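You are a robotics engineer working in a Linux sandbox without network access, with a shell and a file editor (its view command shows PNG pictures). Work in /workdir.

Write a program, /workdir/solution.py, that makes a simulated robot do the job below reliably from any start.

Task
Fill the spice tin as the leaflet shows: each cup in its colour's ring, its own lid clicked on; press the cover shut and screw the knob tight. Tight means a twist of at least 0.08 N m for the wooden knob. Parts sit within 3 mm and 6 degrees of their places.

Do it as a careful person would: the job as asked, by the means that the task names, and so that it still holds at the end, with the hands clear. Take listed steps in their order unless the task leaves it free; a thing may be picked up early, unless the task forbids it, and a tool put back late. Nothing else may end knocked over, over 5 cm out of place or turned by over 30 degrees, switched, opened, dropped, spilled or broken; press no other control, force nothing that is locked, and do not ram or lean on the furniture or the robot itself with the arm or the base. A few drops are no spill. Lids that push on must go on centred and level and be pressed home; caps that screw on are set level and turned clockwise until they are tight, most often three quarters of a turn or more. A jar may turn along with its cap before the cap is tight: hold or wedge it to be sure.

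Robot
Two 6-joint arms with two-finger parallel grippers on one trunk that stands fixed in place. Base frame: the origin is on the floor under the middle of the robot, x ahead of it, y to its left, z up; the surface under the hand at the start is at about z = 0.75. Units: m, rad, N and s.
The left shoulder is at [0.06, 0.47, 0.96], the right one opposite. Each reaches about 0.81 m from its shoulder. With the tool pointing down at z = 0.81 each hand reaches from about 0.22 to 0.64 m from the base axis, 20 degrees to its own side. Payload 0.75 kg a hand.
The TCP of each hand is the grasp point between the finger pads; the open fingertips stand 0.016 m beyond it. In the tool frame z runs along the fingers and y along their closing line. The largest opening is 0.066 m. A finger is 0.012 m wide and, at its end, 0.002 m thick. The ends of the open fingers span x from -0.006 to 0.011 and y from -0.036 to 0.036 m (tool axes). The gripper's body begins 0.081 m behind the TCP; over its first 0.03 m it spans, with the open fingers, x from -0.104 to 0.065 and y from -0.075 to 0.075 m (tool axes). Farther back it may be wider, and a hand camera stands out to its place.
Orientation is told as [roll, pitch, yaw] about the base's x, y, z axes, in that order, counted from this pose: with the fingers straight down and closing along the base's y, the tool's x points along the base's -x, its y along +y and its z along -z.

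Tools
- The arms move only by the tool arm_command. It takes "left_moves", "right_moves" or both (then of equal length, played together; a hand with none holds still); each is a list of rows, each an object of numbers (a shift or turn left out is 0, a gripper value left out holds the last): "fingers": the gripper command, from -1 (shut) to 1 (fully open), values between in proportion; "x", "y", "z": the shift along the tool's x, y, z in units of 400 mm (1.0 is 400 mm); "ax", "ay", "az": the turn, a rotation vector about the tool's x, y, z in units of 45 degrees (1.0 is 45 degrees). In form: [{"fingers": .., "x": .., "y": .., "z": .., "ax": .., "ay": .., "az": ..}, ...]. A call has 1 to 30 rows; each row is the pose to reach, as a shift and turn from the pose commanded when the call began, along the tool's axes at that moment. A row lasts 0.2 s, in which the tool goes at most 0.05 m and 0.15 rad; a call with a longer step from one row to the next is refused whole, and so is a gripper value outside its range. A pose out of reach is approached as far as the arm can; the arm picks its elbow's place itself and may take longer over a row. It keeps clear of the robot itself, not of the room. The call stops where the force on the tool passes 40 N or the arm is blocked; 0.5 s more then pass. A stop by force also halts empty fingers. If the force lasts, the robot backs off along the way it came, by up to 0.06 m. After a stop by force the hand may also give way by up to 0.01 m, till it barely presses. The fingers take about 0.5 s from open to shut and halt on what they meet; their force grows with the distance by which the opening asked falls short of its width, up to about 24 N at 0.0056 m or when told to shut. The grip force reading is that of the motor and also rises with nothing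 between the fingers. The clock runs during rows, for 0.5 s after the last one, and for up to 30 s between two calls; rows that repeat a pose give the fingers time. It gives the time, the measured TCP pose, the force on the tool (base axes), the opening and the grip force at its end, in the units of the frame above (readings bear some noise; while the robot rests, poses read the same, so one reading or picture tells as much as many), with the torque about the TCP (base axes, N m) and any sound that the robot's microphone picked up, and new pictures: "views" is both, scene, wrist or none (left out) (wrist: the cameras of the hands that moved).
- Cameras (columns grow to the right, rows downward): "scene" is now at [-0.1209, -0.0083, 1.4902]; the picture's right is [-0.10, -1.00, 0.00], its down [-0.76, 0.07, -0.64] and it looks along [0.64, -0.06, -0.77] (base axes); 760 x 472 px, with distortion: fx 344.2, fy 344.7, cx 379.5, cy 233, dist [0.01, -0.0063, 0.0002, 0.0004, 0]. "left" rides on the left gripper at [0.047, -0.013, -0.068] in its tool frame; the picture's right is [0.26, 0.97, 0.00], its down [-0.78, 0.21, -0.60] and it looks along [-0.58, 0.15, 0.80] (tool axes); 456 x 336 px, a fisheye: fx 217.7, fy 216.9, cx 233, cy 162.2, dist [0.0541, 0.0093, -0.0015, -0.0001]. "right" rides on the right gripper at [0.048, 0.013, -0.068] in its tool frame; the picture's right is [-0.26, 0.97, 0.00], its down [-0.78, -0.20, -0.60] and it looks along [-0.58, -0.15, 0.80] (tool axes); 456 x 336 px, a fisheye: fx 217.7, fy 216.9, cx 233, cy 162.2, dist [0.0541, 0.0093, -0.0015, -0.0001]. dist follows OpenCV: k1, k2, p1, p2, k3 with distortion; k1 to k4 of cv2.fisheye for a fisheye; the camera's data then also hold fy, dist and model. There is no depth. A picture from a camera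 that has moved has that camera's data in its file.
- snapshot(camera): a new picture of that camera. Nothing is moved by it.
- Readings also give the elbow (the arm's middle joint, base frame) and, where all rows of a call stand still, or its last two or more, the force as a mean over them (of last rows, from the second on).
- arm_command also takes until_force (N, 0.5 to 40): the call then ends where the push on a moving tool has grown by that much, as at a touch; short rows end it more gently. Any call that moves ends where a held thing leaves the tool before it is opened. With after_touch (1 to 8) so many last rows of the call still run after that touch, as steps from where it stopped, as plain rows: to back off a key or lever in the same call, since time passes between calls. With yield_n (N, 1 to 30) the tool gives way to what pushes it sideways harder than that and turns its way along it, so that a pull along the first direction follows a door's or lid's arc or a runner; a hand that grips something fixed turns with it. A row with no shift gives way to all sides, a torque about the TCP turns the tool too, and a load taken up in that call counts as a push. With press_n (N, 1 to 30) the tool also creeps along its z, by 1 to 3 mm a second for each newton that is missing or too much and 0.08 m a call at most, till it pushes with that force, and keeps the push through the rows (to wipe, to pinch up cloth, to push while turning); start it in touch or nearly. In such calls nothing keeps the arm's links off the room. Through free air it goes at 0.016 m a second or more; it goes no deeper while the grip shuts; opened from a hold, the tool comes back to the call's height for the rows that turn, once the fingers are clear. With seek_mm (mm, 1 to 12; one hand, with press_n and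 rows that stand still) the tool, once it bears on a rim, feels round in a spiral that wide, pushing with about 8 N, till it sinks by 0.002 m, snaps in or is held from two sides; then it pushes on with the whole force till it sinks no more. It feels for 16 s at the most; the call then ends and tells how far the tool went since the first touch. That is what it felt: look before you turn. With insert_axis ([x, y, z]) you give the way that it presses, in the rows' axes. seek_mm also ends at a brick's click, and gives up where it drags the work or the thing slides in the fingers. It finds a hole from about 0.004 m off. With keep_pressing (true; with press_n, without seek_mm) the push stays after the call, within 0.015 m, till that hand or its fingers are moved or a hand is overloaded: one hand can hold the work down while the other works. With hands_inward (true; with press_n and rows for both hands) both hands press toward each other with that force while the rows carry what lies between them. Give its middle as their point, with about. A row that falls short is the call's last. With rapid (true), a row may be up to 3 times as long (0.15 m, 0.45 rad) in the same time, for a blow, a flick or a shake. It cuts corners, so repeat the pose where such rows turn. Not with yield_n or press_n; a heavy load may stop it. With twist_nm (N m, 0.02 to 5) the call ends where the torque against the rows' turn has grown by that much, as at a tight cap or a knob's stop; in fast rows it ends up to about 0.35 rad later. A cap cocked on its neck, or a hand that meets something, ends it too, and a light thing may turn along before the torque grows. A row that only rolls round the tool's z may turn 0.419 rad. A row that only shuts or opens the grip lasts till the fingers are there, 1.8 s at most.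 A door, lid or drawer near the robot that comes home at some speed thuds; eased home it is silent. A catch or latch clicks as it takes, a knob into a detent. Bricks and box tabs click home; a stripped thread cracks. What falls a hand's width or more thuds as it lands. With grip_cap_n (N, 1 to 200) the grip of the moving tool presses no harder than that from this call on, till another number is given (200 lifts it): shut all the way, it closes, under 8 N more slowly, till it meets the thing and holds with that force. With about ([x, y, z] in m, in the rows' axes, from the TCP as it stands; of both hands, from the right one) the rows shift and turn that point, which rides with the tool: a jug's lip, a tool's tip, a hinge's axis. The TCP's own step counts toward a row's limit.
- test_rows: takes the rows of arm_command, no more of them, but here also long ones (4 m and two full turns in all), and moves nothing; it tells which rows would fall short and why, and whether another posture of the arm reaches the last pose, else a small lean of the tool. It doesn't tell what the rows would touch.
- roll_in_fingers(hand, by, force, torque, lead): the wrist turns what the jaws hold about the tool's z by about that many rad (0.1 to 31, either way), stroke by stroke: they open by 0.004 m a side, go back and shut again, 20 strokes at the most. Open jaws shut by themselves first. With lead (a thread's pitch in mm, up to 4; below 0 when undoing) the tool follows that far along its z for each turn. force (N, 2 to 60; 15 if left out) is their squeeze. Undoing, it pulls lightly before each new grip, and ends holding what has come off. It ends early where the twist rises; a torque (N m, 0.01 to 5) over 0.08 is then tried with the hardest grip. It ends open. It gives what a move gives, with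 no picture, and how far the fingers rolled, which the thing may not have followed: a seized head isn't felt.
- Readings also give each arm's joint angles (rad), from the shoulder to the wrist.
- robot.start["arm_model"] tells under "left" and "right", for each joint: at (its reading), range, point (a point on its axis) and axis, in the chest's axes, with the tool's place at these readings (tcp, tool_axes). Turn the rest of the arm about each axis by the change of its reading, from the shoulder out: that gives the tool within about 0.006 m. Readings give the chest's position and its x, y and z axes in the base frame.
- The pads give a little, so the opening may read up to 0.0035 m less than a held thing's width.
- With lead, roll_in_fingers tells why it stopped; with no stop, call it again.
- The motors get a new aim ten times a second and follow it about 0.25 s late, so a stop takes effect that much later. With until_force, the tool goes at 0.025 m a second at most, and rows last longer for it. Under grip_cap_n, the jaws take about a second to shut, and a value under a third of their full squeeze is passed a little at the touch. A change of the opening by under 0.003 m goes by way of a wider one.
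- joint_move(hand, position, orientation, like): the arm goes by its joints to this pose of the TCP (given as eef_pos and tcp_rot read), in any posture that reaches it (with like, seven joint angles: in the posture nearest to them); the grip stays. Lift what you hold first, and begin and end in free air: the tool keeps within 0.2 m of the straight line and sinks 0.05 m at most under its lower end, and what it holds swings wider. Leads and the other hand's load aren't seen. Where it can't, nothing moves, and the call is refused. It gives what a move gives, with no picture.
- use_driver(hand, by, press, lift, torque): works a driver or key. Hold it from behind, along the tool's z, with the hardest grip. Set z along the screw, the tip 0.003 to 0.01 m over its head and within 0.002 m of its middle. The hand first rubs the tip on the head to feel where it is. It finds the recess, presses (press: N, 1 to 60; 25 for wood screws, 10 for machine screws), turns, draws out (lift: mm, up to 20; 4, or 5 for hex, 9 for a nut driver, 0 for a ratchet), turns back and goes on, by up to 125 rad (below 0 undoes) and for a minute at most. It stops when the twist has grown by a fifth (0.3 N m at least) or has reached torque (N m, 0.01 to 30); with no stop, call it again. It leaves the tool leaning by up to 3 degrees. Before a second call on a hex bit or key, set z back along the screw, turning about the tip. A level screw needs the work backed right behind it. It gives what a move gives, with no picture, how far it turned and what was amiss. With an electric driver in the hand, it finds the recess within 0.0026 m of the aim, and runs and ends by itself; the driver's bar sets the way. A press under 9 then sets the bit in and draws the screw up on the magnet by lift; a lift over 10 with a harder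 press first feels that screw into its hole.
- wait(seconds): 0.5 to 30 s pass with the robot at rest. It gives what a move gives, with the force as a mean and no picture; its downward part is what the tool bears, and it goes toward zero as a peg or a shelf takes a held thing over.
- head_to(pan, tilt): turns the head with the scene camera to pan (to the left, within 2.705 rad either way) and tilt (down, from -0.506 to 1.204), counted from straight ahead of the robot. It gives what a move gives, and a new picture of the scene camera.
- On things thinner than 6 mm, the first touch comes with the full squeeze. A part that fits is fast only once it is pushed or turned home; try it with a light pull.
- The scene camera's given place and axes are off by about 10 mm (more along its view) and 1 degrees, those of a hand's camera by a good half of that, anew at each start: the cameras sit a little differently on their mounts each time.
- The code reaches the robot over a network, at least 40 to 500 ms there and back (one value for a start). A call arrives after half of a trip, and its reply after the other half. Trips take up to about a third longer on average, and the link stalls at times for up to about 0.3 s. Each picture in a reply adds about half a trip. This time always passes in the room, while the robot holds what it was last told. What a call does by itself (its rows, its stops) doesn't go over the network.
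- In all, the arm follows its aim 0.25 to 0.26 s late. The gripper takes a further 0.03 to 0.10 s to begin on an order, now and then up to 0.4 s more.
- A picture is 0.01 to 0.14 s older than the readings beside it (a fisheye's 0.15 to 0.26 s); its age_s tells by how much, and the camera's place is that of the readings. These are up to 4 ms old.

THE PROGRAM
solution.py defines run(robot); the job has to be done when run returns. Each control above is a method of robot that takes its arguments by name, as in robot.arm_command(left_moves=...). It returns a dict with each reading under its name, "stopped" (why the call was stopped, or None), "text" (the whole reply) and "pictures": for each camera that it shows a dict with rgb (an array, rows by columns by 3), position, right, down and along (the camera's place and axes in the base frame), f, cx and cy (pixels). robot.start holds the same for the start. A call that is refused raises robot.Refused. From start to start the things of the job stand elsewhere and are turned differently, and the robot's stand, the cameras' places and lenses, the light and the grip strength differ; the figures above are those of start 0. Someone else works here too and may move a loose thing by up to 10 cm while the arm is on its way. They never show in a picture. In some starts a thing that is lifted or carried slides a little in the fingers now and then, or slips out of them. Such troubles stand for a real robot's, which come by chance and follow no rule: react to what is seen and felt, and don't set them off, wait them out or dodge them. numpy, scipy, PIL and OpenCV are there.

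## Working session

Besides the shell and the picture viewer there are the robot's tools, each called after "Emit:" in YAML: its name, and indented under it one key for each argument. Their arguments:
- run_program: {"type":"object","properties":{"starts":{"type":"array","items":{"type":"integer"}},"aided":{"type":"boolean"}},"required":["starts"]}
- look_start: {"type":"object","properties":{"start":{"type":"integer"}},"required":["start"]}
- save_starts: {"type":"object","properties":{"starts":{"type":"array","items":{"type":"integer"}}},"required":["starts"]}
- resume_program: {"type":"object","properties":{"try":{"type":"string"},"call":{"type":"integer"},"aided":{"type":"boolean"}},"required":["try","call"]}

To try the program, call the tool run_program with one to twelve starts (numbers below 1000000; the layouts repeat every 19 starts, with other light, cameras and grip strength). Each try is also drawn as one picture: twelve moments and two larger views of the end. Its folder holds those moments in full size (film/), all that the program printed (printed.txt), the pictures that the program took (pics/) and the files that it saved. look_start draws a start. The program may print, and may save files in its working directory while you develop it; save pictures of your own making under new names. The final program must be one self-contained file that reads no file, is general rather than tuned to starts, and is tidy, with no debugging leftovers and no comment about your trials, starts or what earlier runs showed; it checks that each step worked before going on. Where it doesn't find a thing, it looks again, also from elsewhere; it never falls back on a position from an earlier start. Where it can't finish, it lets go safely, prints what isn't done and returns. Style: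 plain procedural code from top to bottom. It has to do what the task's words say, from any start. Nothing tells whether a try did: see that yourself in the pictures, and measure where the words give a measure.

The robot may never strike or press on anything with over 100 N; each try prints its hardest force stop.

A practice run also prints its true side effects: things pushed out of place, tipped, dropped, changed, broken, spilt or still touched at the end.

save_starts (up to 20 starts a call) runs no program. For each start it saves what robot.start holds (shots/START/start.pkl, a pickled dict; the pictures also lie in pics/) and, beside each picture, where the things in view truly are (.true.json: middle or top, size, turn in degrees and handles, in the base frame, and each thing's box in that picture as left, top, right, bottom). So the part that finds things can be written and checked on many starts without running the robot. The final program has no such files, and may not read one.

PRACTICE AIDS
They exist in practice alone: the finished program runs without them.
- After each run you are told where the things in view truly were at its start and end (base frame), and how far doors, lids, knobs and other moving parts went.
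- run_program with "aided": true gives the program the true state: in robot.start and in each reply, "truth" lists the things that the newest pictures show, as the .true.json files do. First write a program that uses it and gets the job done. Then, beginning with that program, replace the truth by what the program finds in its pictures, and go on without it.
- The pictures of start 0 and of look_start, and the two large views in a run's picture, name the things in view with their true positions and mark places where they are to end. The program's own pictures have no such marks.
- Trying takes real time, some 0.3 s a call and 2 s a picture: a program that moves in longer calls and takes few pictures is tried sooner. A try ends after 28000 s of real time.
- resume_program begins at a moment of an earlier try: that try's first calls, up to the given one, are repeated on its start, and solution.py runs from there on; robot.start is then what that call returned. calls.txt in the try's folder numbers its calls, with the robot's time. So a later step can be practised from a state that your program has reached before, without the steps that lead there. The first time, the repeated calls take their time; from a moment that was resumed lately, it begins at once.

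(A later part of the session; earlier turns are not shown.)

```bash
cd /workdir; cat src/00_head.py src/10_geom.py src/30_motion.py
```

```text
"""Fills the tea spice tin as its leaflet shows: pestle and spoon, cups, lids, cover, knob."""
import cv2
import numpy as np
from scipy.ndimage import gaussian_filter1d
from scipy.spatial.transform import Rotation

# The robot (m, rad).
HANDS = ('left', 'right')
UP = np.array([0.0, 0.0, 1.0])
FINGERS_DOWN = np.diag([-1.0, 1.0, -1.0])
SHOULDER = {'left': np.array([0.06, 0.47, 0.96]), 'right': np.array([0.06, -0.47, 0.96])}
UPPER_ARM, FOREARM, HAND_LENGTH = np.array([0.05955, 0.0, 0.3]), 0.3, 0.2
REACH = 0.6
STIFFNESS = np.array([60, 240, 230, 60, 70, 18])
PLATFORM_EDGE, PLATFORM_TOP = 0.176, 0.833
OPEN = 0.066
HOVER = 0.05
FINGERTIP, PAD = np.array([0.003, 0.0, 0.0157]), np.array([0.0025, 0.0, 0.0117])
# A finger's cross-sections: z, x of its back and front, y of its inner and outer side beyond half the opening.
FINGER = np.array([[0.0157, -0.0012, 0.0078, 0.0, 0.0025], [-0.033, -0.0185, 0.0195, 0.004, 0.0235],
                   [-0.046, -0.023, 0.0245, 0.005, 0.029], [-0.052, -0.025, 0.032, 0.006, 0.031],
                   [-0.066, -0.029, 0.035, 0.006, 0.035]])
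# The undersides of the rail, the camera and the housing opposite it: middle and half size.
HAND_BODY = (([0, 0, -0.068], (0.025, 0.075, 0)), ([0.053, 0, -0.063], (0, 0.025, 0)),
             ([0.066, 0, -0.074], (0, 0.025, 0)), ([-0.081, 0, -0.098], (0.025, 0.025, 0)))
# The straight edges by which a hand's camera sees a finger: start, end, outward direction, points.
FINGER_EDGES = (([0.0065, 0.00019, 0.01575], [-0.0008, 0.00011, 0.0154], [0, 0, 1], 10),
                ([-0.00216, 0.00052, 0.0125], [-0.02252, 0.00602, -0.045], [-1, 0, 0], 20),
                ([0.00922, 0.00403, 0.013], [0.01714, 0.01945, -0.025], [0, 1, 0.3], 20))
# How exactly an edge is seen (pixels), and the share of a part's outline that must lie on edges for it to count as seen.
EDGE_NOISE, SEEN = 0.6, 0.5
# The share that must lie on edges in pictures from several sides for a search to end.
SURE = 0.56

# The kit. Heights in the tin count from the top of its ring plate; a loose part's from its foot.
COLOURS = ('black', 'yellow', 'brown', 'red', 'green', 'blue', 'orange')
# How the parts look beside a mat of (200, 200, 200).
PAINT = {'red': (165, 45, 43), 'orange': (200, 119, 58), 'yellow': (198, 172, 60), 'brown': (120, 86, 65),
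         'green': (73, 143, 88), 'blue': (58, 94, 163), 'black': (54, 54, 55), 'brass': (145, 110, 42),
         'wooden': (58, 45, 40), 'steel': (130, 130, 130)}
RING_BEARING = {'red': 90, 'yellow': 30, 'brown': -30, 'green': -90, 'orange': -150, 'blue': 150}
RING_PITCH, RING_RADIUS = 0.064, 0.0309
TIN_INNER, TIN_OUTER, RIM_Z, MAT_Z = 0.0983, 0.1015, 0.0454, -0.021
PLATE_HEIGHT, TABLE_Z = 0.779, -0.029
PROFILE = {'cup': [(24, 0), (24, 41.5), (23.5, 42)], 'lid': [(27, 0), (27, 11.3), (26.3, 12)],
           'pestle': [(6.7, 0), (6.7, 21), (5.55, 43.5), (7, 55), (4, 58)], 'spoon': [(3.6, 0), (3.6, 30)],
           'cover': [(105, 0), (105, 11.7), (13, 11.7), (13, 22), (11.5, 23.5), (2.5, 23.5), (2.5, 31.5)],
           'knob': [(9.5, 0), (9.5, 12), (14.6, 15), (14.8, 24), (11, 28)]}
CREASES = {'cup': [], 'lid': [1], 'pestle': [3, 4], 'spoon': [1], 'cover': [1, 2, 3], 'knob': [3, 4]}
SIZE = {'cup': (0.024, 0.042), 'lid': (0.027, 0.012), 'pestle': (0.007, 0.058), 'spoon': (0.0095, 0.057),
        'cover': (0.105, 0.012), 'knob': (0.015, 0.028), 'sleeve': (0.012, 0.016)}
# Where a part is gripped: the height of the pads above its foot, and its width there.
GRIP = {'cup': (0.032, 0.048), 'lid': (0.007, 0.054), 'pestle': (0.051, 0.014), 'spoon': (0.049, 0.003),
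        'cover': (0.018, 0.026), 'knob': (0.018, 0.0296)}
SEAT_Z = {'cup': -0.017, 'lid': 0.019, 'pestle': -0.017, 'spoon': -0.017, 'cover': 0.0375, 'knob': 0.063}
# How far over its seat a part can first touch what it goes in or on.
ENTRY = {'cup': 0.017, 'lid': 0.006, 'pestle': 0.017, 'spoon': 0.017, 'cover': 0.0085, 'knob': 0.006}
# What a part that is dropped over the tin comes to lie on.
LANDING_Z = {'cup': 0.0, 'lid': 0.024, 'pestle': 0.0, 'spoon': 0.0, 'cover': 0.0445, 'knob': 0.0492}
# The knob's pitch, and the twist read when it is tight: the wrist's own friction and well over 0.08 N m.
THREAD_PITCH, TIGHT = 0.001, 0.27
SMALL_HOLE = {'pestle': (-0.0425, 0.0736), 'spoon': (-0.0425, -0.0736)}
CUP_INNER = 0.0221
# The sleeves in which the pestle and the spoon stand at first: inner and outer radius, and height.
SLEEVE = {'pestle': (0.0087, 0.0118, 0.0165), 'spoon': (0.0053, 0.0085, 0.013)}
# The spoon's bowl is a dish: its profile, the squeezed axes that make it oval, and the middle of its rim.
BOWL = [(15.5, 0), (13.3, 2.2), (5.4, 4)]
BOWL_AXES, BOWL_MIDDLE = np.array([[0.6, 0, 0], [0, 0, 1], [0, 1, 0]]), np.array([0, -0.002, 0.0413])
SPOON, PESTLE, COVER, KNOB = ('brass', 'spoon'), ('brass', 'pestle'), ('steel', 'cover'), ('wooden', 'knob')
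PARTS = [PESTLE, SPOON] + [(colour, kind) for kind in ('cup', 'lid') for colour in COLOURS] + [COVER, KNOB]

state = {}


class Setback(Exception):
    """A step did not work, and may be tried again."""


# ---------------------------------------------------------------- poses and the arm's kinematics

def turn(vector):
    return cv2.Rodrigues(np.asarray(vector, float))[0]


def about(axis, angle):
    c, s = np.cos(angle), np.sin(angle)
    return np.array({'y': [[c, 0, s], [0, 1, 0], [-s, 0, c]], 'z': [[c, -s, 0], [s, c, 0], [0, 0, 1]]}[axis])


def pose(place=(0, 0, 0), axes=np.eye(3)):
    result = np.eye(4)
    result[:3, :3], result[:3, 3] = axes, place
    return result


def nudge(start, change):
    """The pose shifted by change[:3] and turned about its own origin by change[3:], in base axes."""
    return pose(start[:3, 3] + change[:3], turn(change[3:]) @ start[:3, :3])


def change_between(start, end):
    return np.r_[end[:3, 3] - start[:3, 3], Rotation.from_matrix(end[:3, :3] @ start[:3, :3].T).as_rotvec()]


def raised(start, height):
    return pose(start[:3, 3] + height * UP, start[:3, :3])


def carried(frame, points):
    return points @ frame[:3, :3].T + frame[:3, 3]


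def unit(vectors):
    return vectors / (np.linalg.norm(vectors, axis=-1, keepdims=True) + 1e-15)


def tilt_of(frame):
    return np.arccos(np.clip(frame[2, 2], -1, 1))


def swing(start, end):
    """The least turn from one direction to another."""
    axis = np.cross(start, end) + [1e-9, 0, 0]
    return turn(unit(axis) * np.arctan2(np.linalg.norm(axis), start @ end))


def aligned(frame, goal):
    """The pose at the goal's place and along its axis that is turned least from this frame."""
    return pose(goal[:3, 3], swing(frame[:3, 2], goal[:3, 2]) @ frame[:3, :3])


def levelled(frame):
    return aligned(frame, pose(frame[:3, 3]))


def tool_axes(yaw, lean=0.0):
    """Fingers down, the camera looking toward yaw, the fingertips swung that way by lean."""
    return about('z', yaw) @ about('y', -lean) @ FINGERS_DOWN


def forward(hand, q):
    upper = about('z', q[0]) @ about('y', q[1])
    lower = upper @ about('y', q[2])
    axes = lower @ about('z', q[3]) @ about('y', q[4]) @ about('z', q[5])
    return pose(SHOULDER[hand] + upper @ UPPER_ARM + FOREARM * lower[:, 2] + HAND_LENGTH * axes[:, 2], axes)


def inverse(hand, tool):
    wrist = tool[:3, 3] - HAND_LENGTH * tool[:3, 2] - SHOULDER[hand]
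    upper, kink = np.linalg.norm(UPPER_ARM), np.arctan2(UPPER_ARM[0], UPPER_ARM[2])
    bend = np.arccos(np.clip((wrist @ wrist - upper ** 2 - FOREARM ** 2) / (2 * upper * FOREARM), -1, 1))
    waist = np.arctan2(wrist[1], wrist[0])
    shoulder = (np.arctan2(np.hypot(*wrist[:2]), wrist[2]) - kink
                - np.arctan2(FOREARM * np.sin(bend), upper + FOREARM * np.cos(bend)))
    rest = (about('z', waist) @ about('y', shoulder + bend + kink)).T @ tool[:3, :3]
    return np.array([waist, shoulder, bend + kink, np.arctan2(rest[1, 2], rest[0, 2]),
                     np.arccos(np.clip(rest[2, 2], -1, 1)), np.arctan2(rest[2, 1], -rest[2, 0])])


def slopes(function, at, step=1e-5):
    """How the pose function(at) changes with each of its numbers."""
    start = function(at)
    return np.column_stack([change_between(start, function(at + step * e)) / step for e in np.eye(len(at))])


# ---------------------------------------------------------------- calibration
# state['calib'] holds, for each arm, six joint offsets and six errors of the camera's mount, then the tin's x, y, z, yaw.

def offsets(hand, calib=None):
    first = 12 * HANDS.index(hand)
    return (state['calib'] if calib is None else calib)[first:first + 12]


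def read_joints(hand):
    reading = state['reading']
    axes = Rotation.from_euler('xyz', reading[hand + '_tcp_rot']).as_matrix() @ FINGERS_DOWN
    return inverse(hand, pose(reading[hand + '_eef_pos'], axes))


def tool_pose(hand):
    return forward(hand, read_joints(hand) + offsets(hand)[:6])


def mount_pose(hand, calib=None):
    return nudge(state['mount'][hand], offsets(hand, calib)[6:])


def camera_pose(hand, q, calib=None):
    return forward(hand, q + offsets(hand, calib)[:6]) @ mount_pose(hand, calib)


def tin_pose(calib=None):
    x, y, z, yaw = (state['calib'] if calib is None else calib)[24:]
    return pose([x, y, z], about('z', yaw))


def mat_pose():
    """The frame of the mat and the leaflet: where the tin stood at first."""
    return tin_pose() @ state['mat']


def move_tin(new):
    """Take note that the tin now stands here, on a mat that has stayed."""
    mat = mat_pose()
    state['calib'] = np.r_[state['calib'][:24], new[:3, 3], np.arctan2(new[1, 0], new[0, 0])]
    state['mat'] = np.linalg.inv(tin_pose()) @ mat


def learn(slope, prior, change, posterior):
    """Kalman step: a fit with this prior spread has moved a pose that depends on the calibration by slope."""
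    gain = state['spread'] @ slope.T @ np.linalg.inv(prior)
    state['calib'] = state['calib'] + gain @ change
    spread = state['spread'] + gain @ (posterior - prior) @ gain.T
    state['spread'] = (spread + spread.T) / 2


# ---------------------------------------------------------------- moving the arms

def wrist_of(hand, tool):
    return tool[..., :3, 3] - HAND_LENGTH * tool[..., :3, 2] - SHOULDER[hand]


def band_and_sag(q):
    """Each joint's dead band, and how far the arm's weight pulls it from its motor's aim."""
    reach = (about('y', q[1]) @ UPPER_ARM)[0] + FOREARM * np.sin(q[1] + q[2]) - 0.45
    lean = (about('y', q[1] + q[2]) @ about('z', q[3]) @ about('y', q[4]))[0, 2]
    return (np.array([4.2, 11.7 + 22 * reach, 6.7, 1.9, 1.2, 5.3]) / 1000,
            np.array([0, 16 + 55 * reach + 5 * lean, 7.5, 0, 1.2 + 8 * lean, 0]) / 1000)


def row_between(start, end):
    step = change_between(np.eye(4), np.linalg.inv(start) @ end) / ([0.4] * 3 + [np.pi / 4] * 3)
    return dict(zip(('x', 'y', 'z', 'ax', 'ay', 'az'), step.tolist()))


def listen(reply):
    """Count the snaps, and keep track of whether the last thing pressed on has snapped and not popped off again."""
    heard = str(reply.get('heard'))
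    state['snaps'] += heard.count('snap')
    if 'snap' in heard or 'pop' in heard:
        state['snapped'] = heard.rfind('snap') > heard.rfind('pop')
    return reply


def command(hand, rows, **options):
    try:
        reading = state['reading'] = listen(state['robot'].arm_command(**{hand + '_moves': rows}, **options))
    except state['robot'].Refused as refusal:
        raise Setback(f'a move was refused: {refusal}')
    part = state['holding'].get(hand)
    if part and ('left the tool' in str(reading['stopped']) or reading[hand + '_finger_gap'] < 0.5 * GRIP[part[1]][1] - 0.002):
        doubt(state['holding'].pop(hand), tool_pose(hand) @ state['held'])
        raise Setback('it slipped out of the fingers')
    return reading


def give(hand, q):
    """How far each motor's aim must lead its joint for the fingers to push straight down with one newton."""
    return -slopes(lambda q: forward(hand, q) @ pose(PAD), q)[2] / STIFFNESS


def follow(hand, path, gap=None, push=0.0, **options):
    """Take the tool through these poses, pushing down at the end with so many newtons.

    Each motor's aim leads its joint by the dead band, in the way that it goes."""
    first = q = read_joints(hand)
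    slack = state['slack'][hand]
    aim = q - band_and_sag(q)[1] + slack
    aims, turn_per_row = [forward(hand, aim)], 0.43 if options.get('rapid') else 0.143
    for i, tool in enumerate(path):
        goal = inverse(hand, tool) - offsets(hand)[:6]
        band, sag = band_and_sag(goal)
        lead = push * min(1, (i + 1) / min(len(path), 5)) * give(hand, goal) if push else 0
        slack = np.clip(slack + 25 * (goal - q) + lead, -0.85 * band, 0.85 * band)
        q, aim = goal, goal - sag + slack + lead
        last, step = aims[-1], change_between(aims[-1], forward(hand, aim))
        count = int(max(np.linalg.norm(step[:3]) / 0.047, np.linalg.norm(step[3:]) / turn_per_row)) + 1
        aims += [nudge(last, step * (k + 1) / count) for k in range(count)]
    aims.append(aims[-1])
    for i in range(0, len(aims) - 1, 30):
        rows = [row_between(aims[i], end) for end in aims[i + 1:i + 31]]
        if gap is not None:
            rows[0]['fingers'] = 2 * gap / OPEN - 1
        if command(hand, rows, **options)['stopped']:
            state['slack'][hand] = np.zeros(6)
            return False
    q = read_joints(hand)
    band, sag = band_and_sag(q)
    left = aim + sag - q
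    dragged = (np.abs(slack) > 0.84 * band) & ((q - first) * np.sign(slack) > 0.0008) & (len(aims) < 7)
    state['slack'][hand] = left if push else np.where(dragged, np.sign(slack) * band, np.clip(left, -band, band))
    return True


def line(start, end, step=0.02):
    change = change_between(start, end)
    count = int(max(np.linalg.norm(change[:3]) / step, np.linalg.norm(change[3:]) / 0.12)) + 1
    return [nudge(start, change * (i + 1) / count) for i in range(count)]


def glide(hand, goal, step=0.02, **options):
    return follow(hand, line(tool_pose(hand), goal, step), **options)


def settle(hand, goal, point=FINGERTIP, within=0.0005):
    """Correct until this point of the tool is where it lies in the goal pose."""
    for _ in range(4):
        miss = carried(tool_pose(hand), point) - carried(goal, point)
        if np.linalg.norm(miss * [1, 1, 0.5]) < within or not glide(hand, goal):
            break


def work_fingers(hand, gap, **options):
    command(hand, [{'fingers': 2 * gap / OPEN - 1}, {}], **options)
    return state['reading'][hand + '_finger_gap']


def arch(hand, start, goal, held=None, bulge=0.03, draw_in=0.0):
    """A way between two poses: the wrist goes over a flat arch and turns within its range, a held thing stays level."""
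    q0, q1, w0, w1 = inverse(hand, start), inverse(hand, goal), wrist_of(hand, start), wrist_of(hand, goal)
    count = int(max((np.linalg.norm(w1 - w0) + 2 * draw_in) / 0.025, np.abs(q1 - q0).max() / 0.09)) + 3
    path = []
    for t in np.arange(1, count) / count:
        t = (t + t * t * (3 - 2 * t)) / 2
        wrist = w0 + t * (w1 - w0) + bulge * np.sin(np.pi * t) * UP
        radius = min(np.hypot(*wrist[:2]) - draw_in * np.sin(np.pi * t), np.sqrt(REACH ** 2 - wrist[2] ** 2))
        wrist[:2] = radius * unit(wrist[:2])
        q = np.r_[inverse(hand, pose(SHOULDER[hand] + wrist + HAND_LENGTH * UP))[:3], (q0 + t * (q1 - q0))[3:]]
        axes = forward(hand, q)[:3, :3]
        if held is not None:
            axes = levelled(pose(axes=axes) @ held)[:3, :3] @ held[:3, :3].T
        path.append(pose(SHOULDER[hand] + wrist + HAND_LENGTH * axes[:, 2], axes))
    return path + [goal]


def park_pose(hand):
    return pose(SHOULDER[hand] + [0.26, 0, 0.04], FINGERS_DOWN)
```

```bash
cd /workdir; cat src/35_plan.py src/36_grips.py src/40_survey.py
```

```text
# ---------------------------------------------------------------- planning

def finger_points(gap):
    fingers = finger_slices(gap, 24)
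    return np.concatenate([fingers, (fingers + np.roll(fingers, 1, 2)) / 2], 2).reshape(-1, 3)


def hand_points(gap):
    """Points under the gripper's body, then on the fingers, in the tool frame."""
    return np.vstack([grid(*reach, step=0.0125) + middle for middle, reach in HAND_BODY] + [finger_points(gap)])


def clearance(points, things, may_dip=0):
    """The least distance from these points to the tin, the leaflet, the platform and these things.

    The last may_dip points may reach into the tin."""
    local, on_mat = (carried(np.linalg.inv(frame), points) for frame in (tin_pose(), mat_pose()))
    outside = np.hypot(*local[:, :2].T) - TIN_OUTER
    outside[len(points) - may_dip:] = np.maximum(outside, TIN_INNER - TIN_OUTER - outside)[len(points) - may_dip:]
    gaps = [np.maximum(outside, local[:, 2] - RIM_Z).min(), leaflet_distance(on_mat).min() - 0.003,
            2 * (on_mat[:, 2] - ground(on_mat)).min(),
            np.maximum(points[:, 0] - PLATFORM_EDGE, points[:, 2] - PLATFORM_TOP).min() - 0.002]
    low = points[local[:, 2] < 0.11]
    for (_, kind), frame in things.items() if len(low) else ():
        x, y, z = ((low - frame[:3, 3]) @ frame[:3, :3]).T
        ends = np.maximum(z - SIZE[kind][1], -z if tilt_of(frame) > 0.6 else -1)
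        gaps.append(np.maximum(np.hypot(x, y) - SIZE[kind][0], ends).min())
        if kind == 'cover':
            gaps.append(np.maximum(np.hypot(x, y) - 0.013, z - 0.032).min())
    return min(gaps)


def strain(hand, tool, reach=REACH):
    """0 for an easy posture, growing toward the arm's limits, and infinite beyond them."""
    stretch = np.linalg.norm(wrist_of(hand, tool))
    if not 0.2 < stretch < reach:
        return np.inf
    q = inverse(hand, tool)
    if abs(q[3]) > 1.35 or not 0.3 < q[4] < 2.05 or abs(q[5]) > 2.85:
        return np.inf
    return (np.interp(stretch, [0.57, 0.585, 0.6], [0, 0.18, 0.9]) + max(0, 0.7 - q[4])
            + max(0, abs(q[5]) - 2.2) * 0.3 + abs(q[5]) * 0.02)


def viewpoint(hand, target, yaw, distance):
    """A free pose from which the hand's camera sees the target between the fingers, looking about toward yaw."""
    mount, best = mount_pose(hand)[:3, 3], (np.inf, None)
    for turned in (0, -0.25, 0.25, -0.5, 0.5, -0.8, 0.8):
        for lean in (0, 0.15, 0.3, 0.45):
            for farther in (0, 0.04, 0.08):
                axes = tool_axes(yaw + turned, lean)
                tool = pose(target - axes @ (mount + (distance + farther) * unit([0, 0, 0.035] - mount)), axes)
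                cost = abs(turned) + 0.8 * lean + 5 * farther + strain(hand, tool)
                if cost < best[0] and tool[2, 3] > tin_pose()[2, 3] + min(0.1, distance - 0.11) and \
                        clearance(carried(tool, hand_points(OPEN)), known_things()) > 0.025:
                    best = (cost, tool)
    return best[1]


def bearing_from(hand, place):
    return np.arctan2(*(place - SHOULDER[hand])[1::-1])


def travel(hand, goal, **options):
    """Go to a pose over the first arch that is free."""
    part, start, best = state['holding'].get(hand), tool_pose(hand), (-np.inf, None)
    points, things, level = hand_points(OPEN)[::3], known_things(part), None
    if part:
        points = np.vstack([points, body_points(part[1], state['held'])])
        level = state['held'] if max(tilt_of(tool @ state['held']) for tool in (start, goal)) < 0.5 else None
    for bulge, draw_in in ((0.02, 0), (0.05, 0.05), (0.06, 0.12), (0.08, 0.2)):
        path = arch(hand, start, goal, level, bulge, draw_in)
        room = [clearance(carried(tool, points), things) for tool in path]
        best = max(best, (min(room), path), key=lambda option: option[0])
        if min(room) > min(0.02, room[0] - 0.002, room[-1] - 0.002):
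            break
    if not follow(hand, best[1], **options):
        raise Setback(f"the {hand} arm {state['reading']['stopped']}")


def park(hand):
    if np.linalg.norm(change_between(tool_pose(hand), park_pose(hand))) > 0.1:
        travel(hand, park_pose(hand))


def other_hand(hand):
    return HANDS[1 - HANDS.index(hand)]


def seat_in_tin(part):
    colour, kind = part
    x, y = ring_centre(colour)[:2] if kind in ('cup', 'lid') else SMALL_HOLE.get(kind, (0, 0))
    return pose([x, y, SEAT_Z[kind]], about('z', -np.pi / 2 if kind == 'spoon' else 0))


def seat_of(part):
    """Where the part belongs now; a lid goes on its cup as that stands."""
    seat = seat_in_tin(part)
    if part[1] == 'lid':
        seat[:2, 3] = state['placed'][part[0], 'cup'][:2, 3]
    return tin_pose() @ seat


def grip_pose(kind, yaw, lean):
    """The tool's pose in the frame of the part that it holds."""
    axes = tool_axes(yaw, lean)
    return pose(GRIP[kind][0] * UP - axes @ PAD, axes)


def carry_height(kind, frame):
    """How far a part at this pose must rise to pass over the tin."""
    return max(0.02, tin_pose()[2, 3] + RIM_Z + 0.012 - body_points(kind, frame)[:, 2].min())


def things_round(part, frame):
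    """What a hand must mind that holds the part at this pose."""
    return {other: at for other, at in known_things(part).items()
            if np.linalg.norm((at - frame)[:2, 3]) < 0.15 + SIZE[other[1]][0]
            and not (other in state['placed'] and other == (part[0], 'cup'))}


def posture_cost(hand, kind, frame, tool, rise):
    """How awkward this pose of the tool is, at the part and when lifted, and how badly its camera sees the part's foot."""
    lean, camera = np.arccos(min(1, -tool[2, 2])), carried(tool, state['mount'][hand][:3, 3])
    cost = max(strain(hand, tool), strain(hand, raised(tool, rise))) + 0.75 * lean + 2 * max(0, tool[2, 0])
    if cost < np.inf and off_centre(frame[:3, 3]) < TIN_INNER:
        foot = frame[:3, 3] + ENTRY[kind] * UP + SIZE[kind][0] * unit((camera - frame[:3, 3]) * [1, 1, 0])
        cost += 0.5 * behind_tin_wall(foot[None], camera, tin_pose())[0] if kind != 'cover' else 0
        if kind == 'knob':
            turning = [strain(hand, turned_about(frame, tool, -angle)) for angle in (1.2, 2.4, 3.6)]
            cost += 2 * lean + max(turning[:2]) + min(turning[2], 1)
    return cost


def turned_about(frame, tool, angle):
    """The tool's pose turned about the upright line through the frame's origin."""
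    return pose(frame[:3, 3]) @ pose(axes=about('z', angle)) @ pose(-frame[:3, 3]) @ tool


def cramp_cost(points, things):
    return np.interp(clearance(points, things, len(finger_points(0))), [-0.002, 0.002, 0.006, 0.015], [8, 1, 0.2, 0], np.inf)


def hold_cost(hand, part, frame, tool, spare):
    points = carried(tool, hand_points(min(OPEN, GRIP[part[1]][1] + spare)))
    return posture_cost(hand, part[1], frame, tool, carry_height(part[1], frame)) + cramp_cost(points, things_round(part, frame))


def holds(part, frame, spare):
    """The cheapest way to hold the part at this pose, as cost and yaw, for each grip that a hand can keep on the way.

    Such a grip is a hand, a lean toward the part's axis and, for the spoon, the side that faces the camera."""
    kind, things, result = part[1], things_round(part, frame), {}
    points, rise = hand_points(min(OPEN, GRIP[kind][1] + spare)), carry_height(kind, frame)
    yaws = np.radians(np.arange(-180, 180, 180 if part == SPOON else 7.5))
    spins = np.array([pose(axes=about('z', yaw)) for yaw in yaws])
    for lean in np.arange(-31, 32) / 10:
        tools = frame @ spins @ grip_pose(kind, 0, lean)
        fit = (tools[:, 2, 2] < -0.52) & (tools[:, 2, 0] < 0.72) & (np.abs(tools[:, 2, 1]) < 0.35)
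        for hand in HANDS:
            within = np.flatnonzero(fit & (np.linalg.norm(wrist_of(hand, tools), axis=1) < REACH))
            for cost, i in sorted((posture_cost(hand, kind, frame, tools[i], rise), i) for i in within):
                key = hand, lean, i if part == SPOON else 0
                least = result.get(key, (np.inf,))[0]
                if cost < least and (cost := cost + cramp_cost(carried(tools[i], points), things)) < least:
                    result[key] = (cost, yaws[i])
    return result


def free_places(part, count):
    """Places on the mat with room for the part, those first that both hands reach best."""
    radius = max(SIZE[part[1]][0], SIZE[part[1]][1] / 2)
    local = grid(0.14, 0.38, 0, step=0.01) + [-0.01, 0, MAT_Z]
    places = carried(mat_pose(), local)
    room = np.min([off_centre(places) - TIN_OUTER - 0.005, leaflet_distance(local),
                   places[:, 0] - PLATFORM_EDGE - 0.02]
                  + [np.hypot(*(places - at[:3, 3])[:, :2].T) - SIZE[other[1]][0]
                     for other, at in known_things(part).items()], axis=0) - radius
    far = np.max([np.linalg.norm(places - SHOULDER[hand], axis=1) for hand in HANDS], axis=0) - np.minimum(room, 0.04)
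    chosen = []
    for i in np.argsort(far):
        if room[i] > 0.015 and len(chosen) < count and all(np.linalg.norm(places[i] - other) > 0.055 for other in chosen):
            chosen.append(places[i])
    return chosen


def stopovers(part, start):
    """Poses in which the part can be left for the other hand or for another grip."""
    turns = [about('z', yaw) for yaw in np.radians(np.arange(0, 360, 30 if part == SPOON else 360))]
    if tilt_of(start) > 0.6:
        turns += [about('z', yaw) @ about('y', np.pi / 2) for yaw in np.radians(np.arange(0, 360, 60))]
    if tilt_of(start) > 2.4:
        turns.append(about('y', np.pi))
    return [resting(part[1], place, axes) for place in free_places(part, 8) for axes in turns]


def cheapest_leg(taking, leaving):
    return min(((taking[key][0] + leaving[key][0], key) for key in taking if key in leaving), default=(np.inf, None))


def plan_leg(part):
    """The first leg of the part's cheapest route to its seat, straight or by way of stopovers."""
    start, seat = where(part), seat_of(part)
    taking, goals, leaving, to_go = holds(part, start, 0.014), [seat], [holds(part, seat, 0.006)], [0]
    take_costs = {key: cost for key, (cost, _) in taking.items()}
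    taking = {key: (cost + 0.4 * state['failed'].count(key[:2]), yaw) for key, (cost, yaw) in taking.items()}
    if cheapest_leg(taking, leaving[0])[0] > 3.5:
        goals += stopovers(part, start)
        leaving += [holds(part, goal, 0.014) for goal in goals[1:]]
        legs = np.array([[cheapest_leg(one, other)[0] for other in leaving] for one in leaving])
        to_go = np.r_[0, np.full(len(goals) - 1, np.inf)]
        for _ in range(3):
            to_go = np.minimum(to_go, 1.5 + (legs + to_go).min(1))
    cost, best = min((cheapest_leg(taking, one)[0] + to_go[i], i) for i, one in enumerate(leaving))
    if cost == np.inf:
        raise Setback('no hand can reach it')
    key = cheapest_leg(taking, leaving[best])[1]
    return dict(hand=key[0], lean=key[1], take_cost=take_costs[key], take_yaw=taking[key][1],
                leave_yaw=leaving[best][key][1], stopover=goals[best] if best else None)


# ---------------------------------------------------------------- looking round

def picture_from(camera):
    return listen(state['robot'].snapshot(camera=camera))['pictures'][camera]


def look(hand):
    q = read_joints(hand)
    view = make_view(picture_from(hand), camera_pose(hand, q), hand, q, state['reading'][hand + '_finger_gap'])
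    return dict(view, white=state['white'].get(hand))


def look_at(hand, target, yaw, distance):
    tool = viewpoint(hand, target, yaw, distance)
    if tool is None:
        return None
    park(other_hand(hand))
    travel(hand, tool, gap=OPEN)
    return look(hand)


def scene_view():
    view = make_view(picture_from('scene'), mat_pose() @ state['scene'])
    return dict(view, white=mat_colour(view))


def find_tin():
    """Find the tin in the scene camera's picture, turning the head if need be, and tie that camera to it."""
    for turn_head in (None, (0.0, 0.9), (0.3, 0.8), (-0.3, 0.8)):
        if turn_head:
            state['reading'] = state['robot'].head_to(pan=turn_head[0], tilt=turn_head[1])
        picture = picture_from('scene')
        view = make_view(picture, given_frame(picture))
        tin = search_rings(view, pose([0.45, 0, PLATE_HEIGHT]), 0.35, np.radians(np.arange(-12, 13, 4)))
        seen, _, share, _ = fit_outline(view, rings_outline, tin, np.diag([0.01, 0.01, 0.012, 0.018, 0.018, 0.04]) ** 2,
                                        lambda points, eye: behind_tin_wall(points, eye, tin), reaches=(2, 1.5, 1.5, 1))
        if share > 0.6:
            state['calib'][24:] = *tin[:3, 3], np.arctan2(seen[1, 0], seen[0, 0])
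            state['scene'] = np.linalg.inv(seen) @ view['frame']
            return view
    raise Setback('the tin is not to be seen')


def calibrate(hand):
    """Look at the tin from three sides, and learn from the fingers and from the tin; gives the pictures."""
    views, middle, tied = [], tin_pose()[:3, 3], 0
    for turned, distance in ((0, 0.26), (0.9, 0.24), (-0.9, 0.24), (0.4, 0.3), (-0.4, 0.3)):
        yaw = bearing_from(hand, middle) + turned + 0.25 * np.sin(state['setbacks'])
        if len(views) < 3 and (view := look_at(hand, middle, yaw, distance)):
            views.append(view)
    if views:
        calibrate_on_fingers(views)
    for view in views:
        view['frame'] = camera_pose(hand, view['q'])
        start = search_rings(view, tin_pose(), 0.06 if tied < 2 else 0.02, state['calib'][27] + np.arange(-3, 4) * 0.04)
        tied += calibrate_on_tin(view, start=start)
    if tied < 2:
        raise Setback(f'the {hand} camera does not make out the tin')
    state['white'][hand] = np.median([mat_colour(view) for view in views], axis=0)
    return views


def look_over_table(hand):
    """Pictures of this hand's side of the table, and of the places that the tin and the platform hide."""
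    side, views = 1 if hand == 'left' else -1, []
    for x, y, yaw in ((0.14, 0.03, -1.2), (0.1, 0.33, 0), (-0.1, 0.36, 0.3), (-0.1, 0.15, -0.6)):
        view = look_at(hand, carried(mat_pose(), np.array([x, side * y, MAT_Z])), side * yaw, 0.28)
        if view:
            calibrate_on_tin(view)
            views.append(view)
    return views


def begin(robot):
    joint_and_mount = [0.01, 0.01, 0.01, 0.035, 0.035, 0.04, 0.007, 0.006, 0.01, 0.01, 0.01, 0.01]
    state.update(robot=robot, reading=robot.start, calib=np.r_[np.zeros(24), 0.45, 0, PLATE_HEIGHT, 0],
                 spread=np.diag(2 * joint_and_mount + [0.012, 0.012, 0.0015, 0.02]) ** 2, mat=np.eye(4),
                 slack={hand: np.zeros(6) for hand in HANDS}, white={}, loose={}, unsure={KNOB}, placed={}, holding={},
                 setbacks=0, failed=[], missed=[], snaps=0, snapped=False, bumped=False, on_stud=False)
    state['mount'] = {hand: np.linalg.inv(tool_pose(hand)) @ given_frame(robot.start['pictures'][hand]) for hand in HANDS}


def survey():
    """Calibrate both arms on the tin, and map the parts on the table."""
    for hand in HANDS:
        follow(hand, arch(hand, tool_pose(hand), park_pose(hand)), gap=OPEN)
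    scene, views = find_tin(), []
    for hand in HANDS[::-1]:
        views += calibrate(hand) + look_over_table(hand)
    for view in views:
        view.update(frame=camera_pose(view['hand'], view['q']), white=state['white'][view['hand']])
    scene['frame'] = mat_pose() @ state['scene']
    scene['white'] = mat_colour(scene)
    state['loose'] = spot_things([scene] + views)
    for part in {PESTLE, SPOON} & set(state['loose']):
        state['loose'][part[1], 'sleeve'] = state['loose'][part]
```

```bash
cd /workdir; cat src/50_handle.py src/55_search.py
```

```text
# ---------------------------------------------------------------- taking and leaving things

def spread_of(place, angles, axes=np.eye(3), lever=np.zeros(3)):
    """A covariance of poses from standard deviations along and about these axes; lever leads from the pivot to the pose."""
    effect = np.block([[axes, np.cross(axes.T, lever).T], [0 * axes, axes]])
    return effect @ np.diag(np.r_[place, angles] ** 2) @ effect.T


def colour_share(view, part, frame, hidden):
    """How much of the part's colour the picture has just inside its outline."""
    rows = visible_outline(view, shape_of(part), frame, hidden)
    if len(rows) < 6:
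        return 0.0
    pixels, normals = drawn(view, rows, frame)
    return sample(likeness(view, part), pixels - 2.5 * normals).mean()


def hiding(part):
    """The test for points of this part that the tin, its ring plate or another thing hides."""
    hidden = hidden_by({other: at for other, at in known_things(part).items()
                        if other[1] != 'sleeve' and other != (part[0], 'cup') and other not in state['unsure']})
    return lambda points, eye: hidden(points, eye) | blocked(points, eye, tin_pose(), TIN_INNER, -0.003, -0.002)


def over_tin(kind, frame):
    return off_centre(frame[:3, 3]) < TIN_OUTER + 0.9 * SIZE[kind][0] * (kind == 'cover')


def beyond_edge(frame):
    return beyond_mat(carried(np.linalg.inv(mat_pose()), frame[:3, 3]))


def step_tilt(kind):
    """About how far a part leans that stands across the mat's edge."""
    return min(0.22, 0.006 / SIZE[kind][0])


def grounded(kind, frame):
    """The pose moved up or down till the part rests on the mat or the table: its height, place and lean tell which."""
    if over_tin(kind, frame):
        return frame
    lowest = body_points(kind, frame)[:, 2].min() - mat_pose()[2, 3]
    leans = step_tilt(kind) / 2 < tilt_of(frame) < 0.6
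    on_mat = lowest > MAT_Z - 0.0072 + 0.1 * beyond_edge(frame) + 0.007 * leans
    return raised(frame, (MAT_Z if on_mat else TABLE_Z) - lowest)


def fit_at_rest(view, part, shape, expected, reach):
    """Fit this outline of a part that rests on something. A standing part counts as leaning only if that fits clearly better."""
    kind, hidden, like, standing = part[1], hiding(part), likeness(view, part), tilt_of(expected) < 0.6
    centre = search_outline(view, shape, [expected], grid(reach, reach, 0, step=0.002), hidden, 1.5, like)
    centre = grounded(kind, levelled(centre) if standing else centre)
    slim, tries = part[0] == 'brass' and not over_tin(kind, centre), [(0, 0.008 if standing else 0.1, np.zeros(3))]
    if standing and not slim:
        uneven = kind == 'cover' or over_tin(kind, centre) or -0.015 < beyond_edge(centre) < SIZE[kind][0] + 0.015
        tries += [(0.1 if uneven else 0.25, step_tilt(kind) / 2, step_tilt(kind) * way) for way in spokes(6)]
    fits = []
    for handicap, slant, tilt in tries:
        leaning = grounded(kind, nudge(centre, np.r_[0, 0, 0, tilt]))
        start = search_outline(view, shape, [leaning], grid(0.009, 0.009, 0, step=0.0015), hidden, 1.2, like)
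        prior = spread_of([0.01, 0.01, 0.0007 if slim else 0.003], [slant, slant, 0.02 if standing else 0.1])
        seen, _, share, count = fit_outline(view, shape, leaning, prior, hidden, start)
        share *= count >= 12 and colour_share(view, part, seen, hidden) > 0.08
        fits.append((share - handicap, share, seen))
    _, share, seen = max(fits, key=lambda fit: fit[0])
    rest, ray = grounded(kind, seen), middle_of(kind, seen) - view['frame'][:3, 3]
    return share, nudge(rest, np.r_[ray[:2] * (rest - seen)[2, 3] / ray[2], 0, 0, 0, 0])


def shapes_at(part, frame):
    """The outlines that the part may have at this pose: bare or, where a sleeve stands, in that."""
    sleeved = part[0] == 'brass' and tilt_of(frame) < 0.6 and any(
        other[1] == 'sleeve' and distance_from(at[:3, 3], frame[:3, 3]) < 0.03 for other, at in state['loose'].items())
    return [shape_of(part), shape_of(part, in_sleeve=True)] if sleeved else [shape_of(part)]


def locate(view, part, expected, reach):
    """How surely the picture shows the part within reach of the expected pose, and its pose there."""
    fits = [fit_at_rest(view, part, shape, expected, reach) for shape in shapes_at(part, expected)]
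    return fits[-1] if fits[-1][0] > max(SEEN, fits[0][0] - 0.15) else fits[0]


def see_in_hand(view, part, held, settled):
    """The held part's pose as the picture shows it, or None. Unless it was bumped, it counts as slid only if that fits far better."""
    tool = view['frame'] @ np.linalg.inv(mount_pose(view['hand']))
    shape, expected, hidden = shape_of(part, in_hand=True), tool @ held, hiding(part)
    in_hand = tool[:3, :3], expected[:3, 3] - carried(tool, PAD)
    if settled:
        stayed, _, kept, _ = fit_outline(view, shape, expected, spread_of([0.0001] * 3, [0.002] * 3), hidden, reaches=(1.5,))
    else:
        # The part's place comes from a picture taken over it, and is least sure along that line of sight.
        sight_line = unit((middle_of(part[1], expected) - HOVER * UP - view['frame'][:3, 3]) @ tool[:3, :3] * [1, 0, 1])
        sight_line = tool[:3, :3] @ sight_line
        prior = spread_of([0.001, 0.0005, 0.0007], [0.03, 0.01, 0.02], *in_hand)
        prior[:3, :3] += np.outer(sight_line, sight_line) * 0.003 ** 2
        starts = [nudge(expected, np.r_[along * sight_line, 0, 0, 0]) for along in np.arange(-3, 4) * 0.0015]
        start = search_outline(view, shape, starts, grid(0.0015, 0.001, 0.0005, step=0.0005) @ tool[:3, :3].T, hidden, 1.0)
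        stayed, _, kept, _ = fit_outline(view, shape, expected, prior, hidden, start)
    prior = spread_of([0.003, 0.001, 0.003], [0.03, 0.02 if part[0] == 'brass' else 0.1, 0.03], *in_hand)
    for reach, pivots in ((0.006, [0]), (0.014, np.linspace(-0.45, 0.45, 7))):
        frames = [tool @ pose(PAD, about('y', pivot)) @ pose(-PAD) @ held for pivot in pivots]
        start = search_outline(view, shape, frames, grid(reach, 0.001, reach, step=0.001) @ tool[:3, :3].T, hidden, 1.0)
        seen, _, share, count = fit_outline(view, shape, start if len(frames) > 1 else expected, prior, hidden, start)
        if kept > max(0.35, share - (0.04 if state['bumped'] else 0.2)):
            return expected if settled else stayed
        if share > 0.5 and count > 12:
            return seen
    return None


def see_held(hand, settled=True):
    """Update how the part lies in the hand; gives its pose, tied to the tin where that is in view."""
    part, view = state['holding'][hand], look(hand)
    seen = see_in_hand(view, part, state['held'], settled)
    if seen is None:
        raise Setback('it is not to be made out in the fingers')
    in_camera = np.linalg.inv(view['frame']) @ seen
    if part != COVER:
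        tie_view(view, {part: seen})
    state['held'] = mount_pose(hand) @ in_camera
    return view['frame'] @ in_camera


def note_miss(part, hand, lean):
    """This hand has reached for the part in vain: another grip and another place are to be preferred."""
    state['failed'].append((hand, lean))
    state['missed'].append(middle_of(part[1], where(part)))
    doubt(part, where(part))


def approach(part):
    """Bring a hand over the part and see exactly where that is, planning anew till the grip suits. Gives the plan."""
    for _ in range(4):
        leg = plan_leg(part)
        hand, grip, expected = leg['hand'], grip_pose(part[1], leg['take_yaw'], leg['lean']), where(part)
        park(other_hand(hand))
        travel(hand, raised(expected @ grip, HOVER), gap=OPEN)
        share, seen = locate(look(hand), part, expected, 0.02)
        if share < SEEN:
            break
        state['loose'][part] = seen
        if np.linalg.norm((seen - expected)[:3, 3]) < 0.012 and hold_cost(hand, part, seen, seen @ grip, 0.014) < leg['take_cost'] + 0.8:
            return leg
    note_miss(part, hand, leg['lean'])
    raise Setback('it is not where it was')


def grasp(hand, part, yaw, lean):
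    """Go down from over the part, shut the fingers on it and check that they hold it."""
    frame, width = where(part), GRIP[part[1]][1]
    tool = frame @ grip_pose(part[1], yaw, lean)
    if glide(hand, raised(tool, 0.025), gap=min(OPEN, width + 0.014)) and glide(hand, tool, 0.01):
        settle(hand, tool, within=0.0015)
    held = np.linalg.inv(tool_pose(hand)) @ frame
    arrived = np.linalg.norm(carried(held, GRIP[part[1]][0] * UP) - PAD) < 0.004
    if not arrived or not max(0.0008, width - 0.005) < work_fingers(hand, 0) < width + 0.0025:
        note_miss(part, hand, lean)
        raise Setback('the fingers did not get hold of it')
    state['held'] = pose(held[:3, 3] * [1, 0, 1], swing(held[:3, 2], unit(held[:3, 2] * [1, 0, 1])) @ held[:3, :3])
    state['holding'][hand], state['bumped'] = part, False


def take(part, leg):
    hand, frame = leg['hand'], where(part)
    grasp(hand, part, leg['take_yaw'], leg['lean'])
    del state['loose'][part]
    state['missed'] = []
    glide(hand, raised(tool_pose(hand), carry_height(part[1], frame)))
    see_held(hand, settled=False)


def let_go(hand, spare):
    """Ease off, open the fingers by so much and lift the hand clear. Gives the pose at which the part was left."""
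    glide(hand, tool_pose(hand))
    part, frame = state['holding'].pop(hand), tool_pose(hand) @ state['held']
    work_fingers(hand, min(OPEN, GRIP[part[1]][1] + spare))
    glide(hand, raised(tool_pose(hand), HOVER))
    return frame


def bring(hand, goal, yaw, lean):
    """Carry the held part over the goal with about this grip, a round part turned as suits the way it lies in the fingers."""
    part, to_tool = state['holding'][hand], np.linalg.inv(state['held'])
    planned = aligned(goal @ grip_pose(part[1], yaw, lean) @ state['held'], goal)
    tools = {spin: planned @ pose(axes=about('z', spin)) @ to_tool for spin in ([0] if part == SPOON else np.arange(-6, 7) * 0.05)}
    spin = min(tools, key=lambda spin: hold_cost(hand, part, goal, tools[spin], 0.006) + abs(spin))
    travel(hand, raised(tools[spin], carry_height(part[1], goal)))


def sight(hand, goal_of):
    """Look at the held part; gives the tool's pose that puts it at its goal."""
    seen = see_held(hand)
    return aligned(seen, goal_of(state['holding'][hand])) @ np.linalg.inv(seen) @ tool_pose(hand)


def miss_of(hand, target):
    """How far the held part's foot is from where it would be with the tool at the target."""
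    return ((tool_pose(hand) - target) @ state['held'])[:3, 3]


def set_down(hand, goal, target):
    """Lower the held part from over the goal till it stands there, which it does with the tool at the target, and leave it."""
    part = state['holding'][hand]
    glide(hand, raised(target, 0.008))
    for _ in range(3):
        if miss_of(hand, target)[2] > 0.0008:
            glide(hand, raised(target, -0.0005), 0.003, push=0.7)
    left_at = let_go(hand, 0.014)
    state['loose'][part] = aligned(left_at, pose([*left_at[:2, 3], goal[2, 3]], goal[:3, :3]))


# ---------------------------------------------------------------- searching for a part

def distance_from(place, places):
    return np.linalg.norm((places - place)[..., :2], axis=-1)


def times_missed(places):
    """How often the part at hand has been sought or reached for in vain about these places."""
    return sum(distance_from(missed, places) < 0.035 for missed in state['missed'])


def guesses(views, part, near, reach, shunning=0.5):
    """Poses in which the pictures may show the part within reach of a place, the likeliest first."""
    kind, (places, free) = part[1], table_places()
    others = {other: at for other, at in state['loose'].items()
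              if other not in state['unsure'] and other[0] != part[0] and other[1] != 'sleeve'}
    inside, wanted = off_centre(places) < TIN_INNER - 0.005, distance_from(near, places) < reach
    places[inside, 2] = tin_pose()[2, 3] + LANDING_Z[kind]
    if part == SPOON and PESTLE in state['placed']:
        wanted &= distance_from(where(PESTLE)[:3, 3], places) > 0.015
    regions = ((wanted & free & beside_tin(places, kind) & apart_from(places, part, others), True), (wanted & inside, False))
    regions = [(region, [without(view, others, tin) for view in views]) for region, tin in regions if region.any()]
    found = []
    for axes in attitudes(kind):
        scores = sum((joint_scores(masked, part, axes, places, region) for region, masked in regions), 0.0 * free)
        scores *= (1 - shunning) ** times_missed(places)
        for _ in range(3):
            place = best_place(scores, places)
            found.append((scores.max() + 0.06 * (axes[2, 2] > 0.9), resting(kind, place, axes)))
            scores[distance_from(place, places) < 0.02 + SIZE[kind][0]] = 0
    return [frame for score, frame in sorted(found, key=lambda guess: -guess[0]) if score > 0.1]


def close_views(place):
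    """Pictures of a place from three sides."""
    views = []
    for hand in sorted(HANDS, key=lambda hand: distance_from(place, SHOULDER[hand])):
        for turned in (0, 0.9, -0.9):
            if len(views) < 3 and (view := look_at(hand, place, bearing_from(hand, place) + turned, 0.19)):
                tie_view(view)
                views.append(view)
    return views


def agreement(views, part, frame):
    """The share of the part's outline in this one pose that lies on edges, over all pictures; it takes two to be sure."""
    shares, hidden = [], hiding(part)
    for shape in shapes_at(part, frame):
        in_sight = [len(visible_outline(view, shape, frame, hidden)) for view in views]
        on_edge = [fit_outline(view, shape, frame, spread_of([0.002] * 3, [0.03] * 3), hidden)[3] for view in views]
        shares.append(sum(on_edge) / (max(sum(in_sight), 1.7 * max(in_sight)) + 10))
    return max(shares)


def examine(part, place):
    """Look closely for the part about this place. Gives how surely it is there, its pose and the pictures."""
    views, best, seat = close_views(place), (0, None), seat_of(part)
    for guess in guesses(views, part, place, 0.04, shunning=0)[:5] + [seat] * int(distance_from(place, seat[:3, 3]) < 0.04):
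        for share, seen in (locate(view, part, guess, 0.006) for view in views):
            if share >= SEEN and (sureness := agreement(views, part, seen)) > best[0]:
                best = (sureness, seen)
    sureness = best[0] * 0.93 ** times_missed(place)
    if sureness <= SURE:
        state['missed'].append(place)
    return sureness, best[1], views


def look_everywhere():
    for hand in HANDS:
        park(hand)
    views, middle = [scene_view()], tin_pose()[:3, 3]
    for hand in HANDS:
        if view := look_at(hand, middle, bearing_from(hand, middle), 0.24):
            tie_view(view)
            views.append(view)
        views += look_over_table(hand)
    return views


def places_apart(kind, frames, count):
    """The places of these guesses, so many that lie well apart."""
    chosen = []
    for place in (middle_of(kind, frame) for frame in frames):
        if all(distance_from(place, other) > 0.035 for other in chosen):
            chosen.append(place)
    return chosen[:count]


def sightings(part, last):
    """Examine place after place: where the part was, where its like stands, round there, and then all over the table."""
    kind = part[1]
    if last is not None:
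        yield (first := examine(part, middle_of(kind, last)))
        alike = [at for other, at in state['loose'].items() if other[0] == part[0] == 'brass']
        for place in places_apart(kind, alike + guesses(first[2], part, middle_of(kind, last), 0.14), 2 + len(alike)):
            yield examine(part, place)
    for place in places_apart(kind, guesses(look_everywhere(), part, tin_pose()[:3, 3], 1.0), 5):
        yield examine(part, place)


def find(part):
    """Search till the part is surely seen, or else take the best sighting. What was mapped there was mistaken for it."""
    state['unsure'].add(part)
    last, best, seen = state['loose'].pop(part, None), 0.38, None
    for sureness, frame, _ in sightings(part, last):
        if sureness > best:
            best, seen = sureness, frame
        if best > SURE:
            break
    if seen is None:
        raise Setback('it is not to be found')
    for other, at in list(state['loose'].items()):
        if other[0] == part[0] and distance_from(seen[:3, 3], at[:3, 3]) < 0.015:
            doubt(other, at if last is None else last)
    state['loose'][part] = seen
    state['unsure'].discard(part)
```

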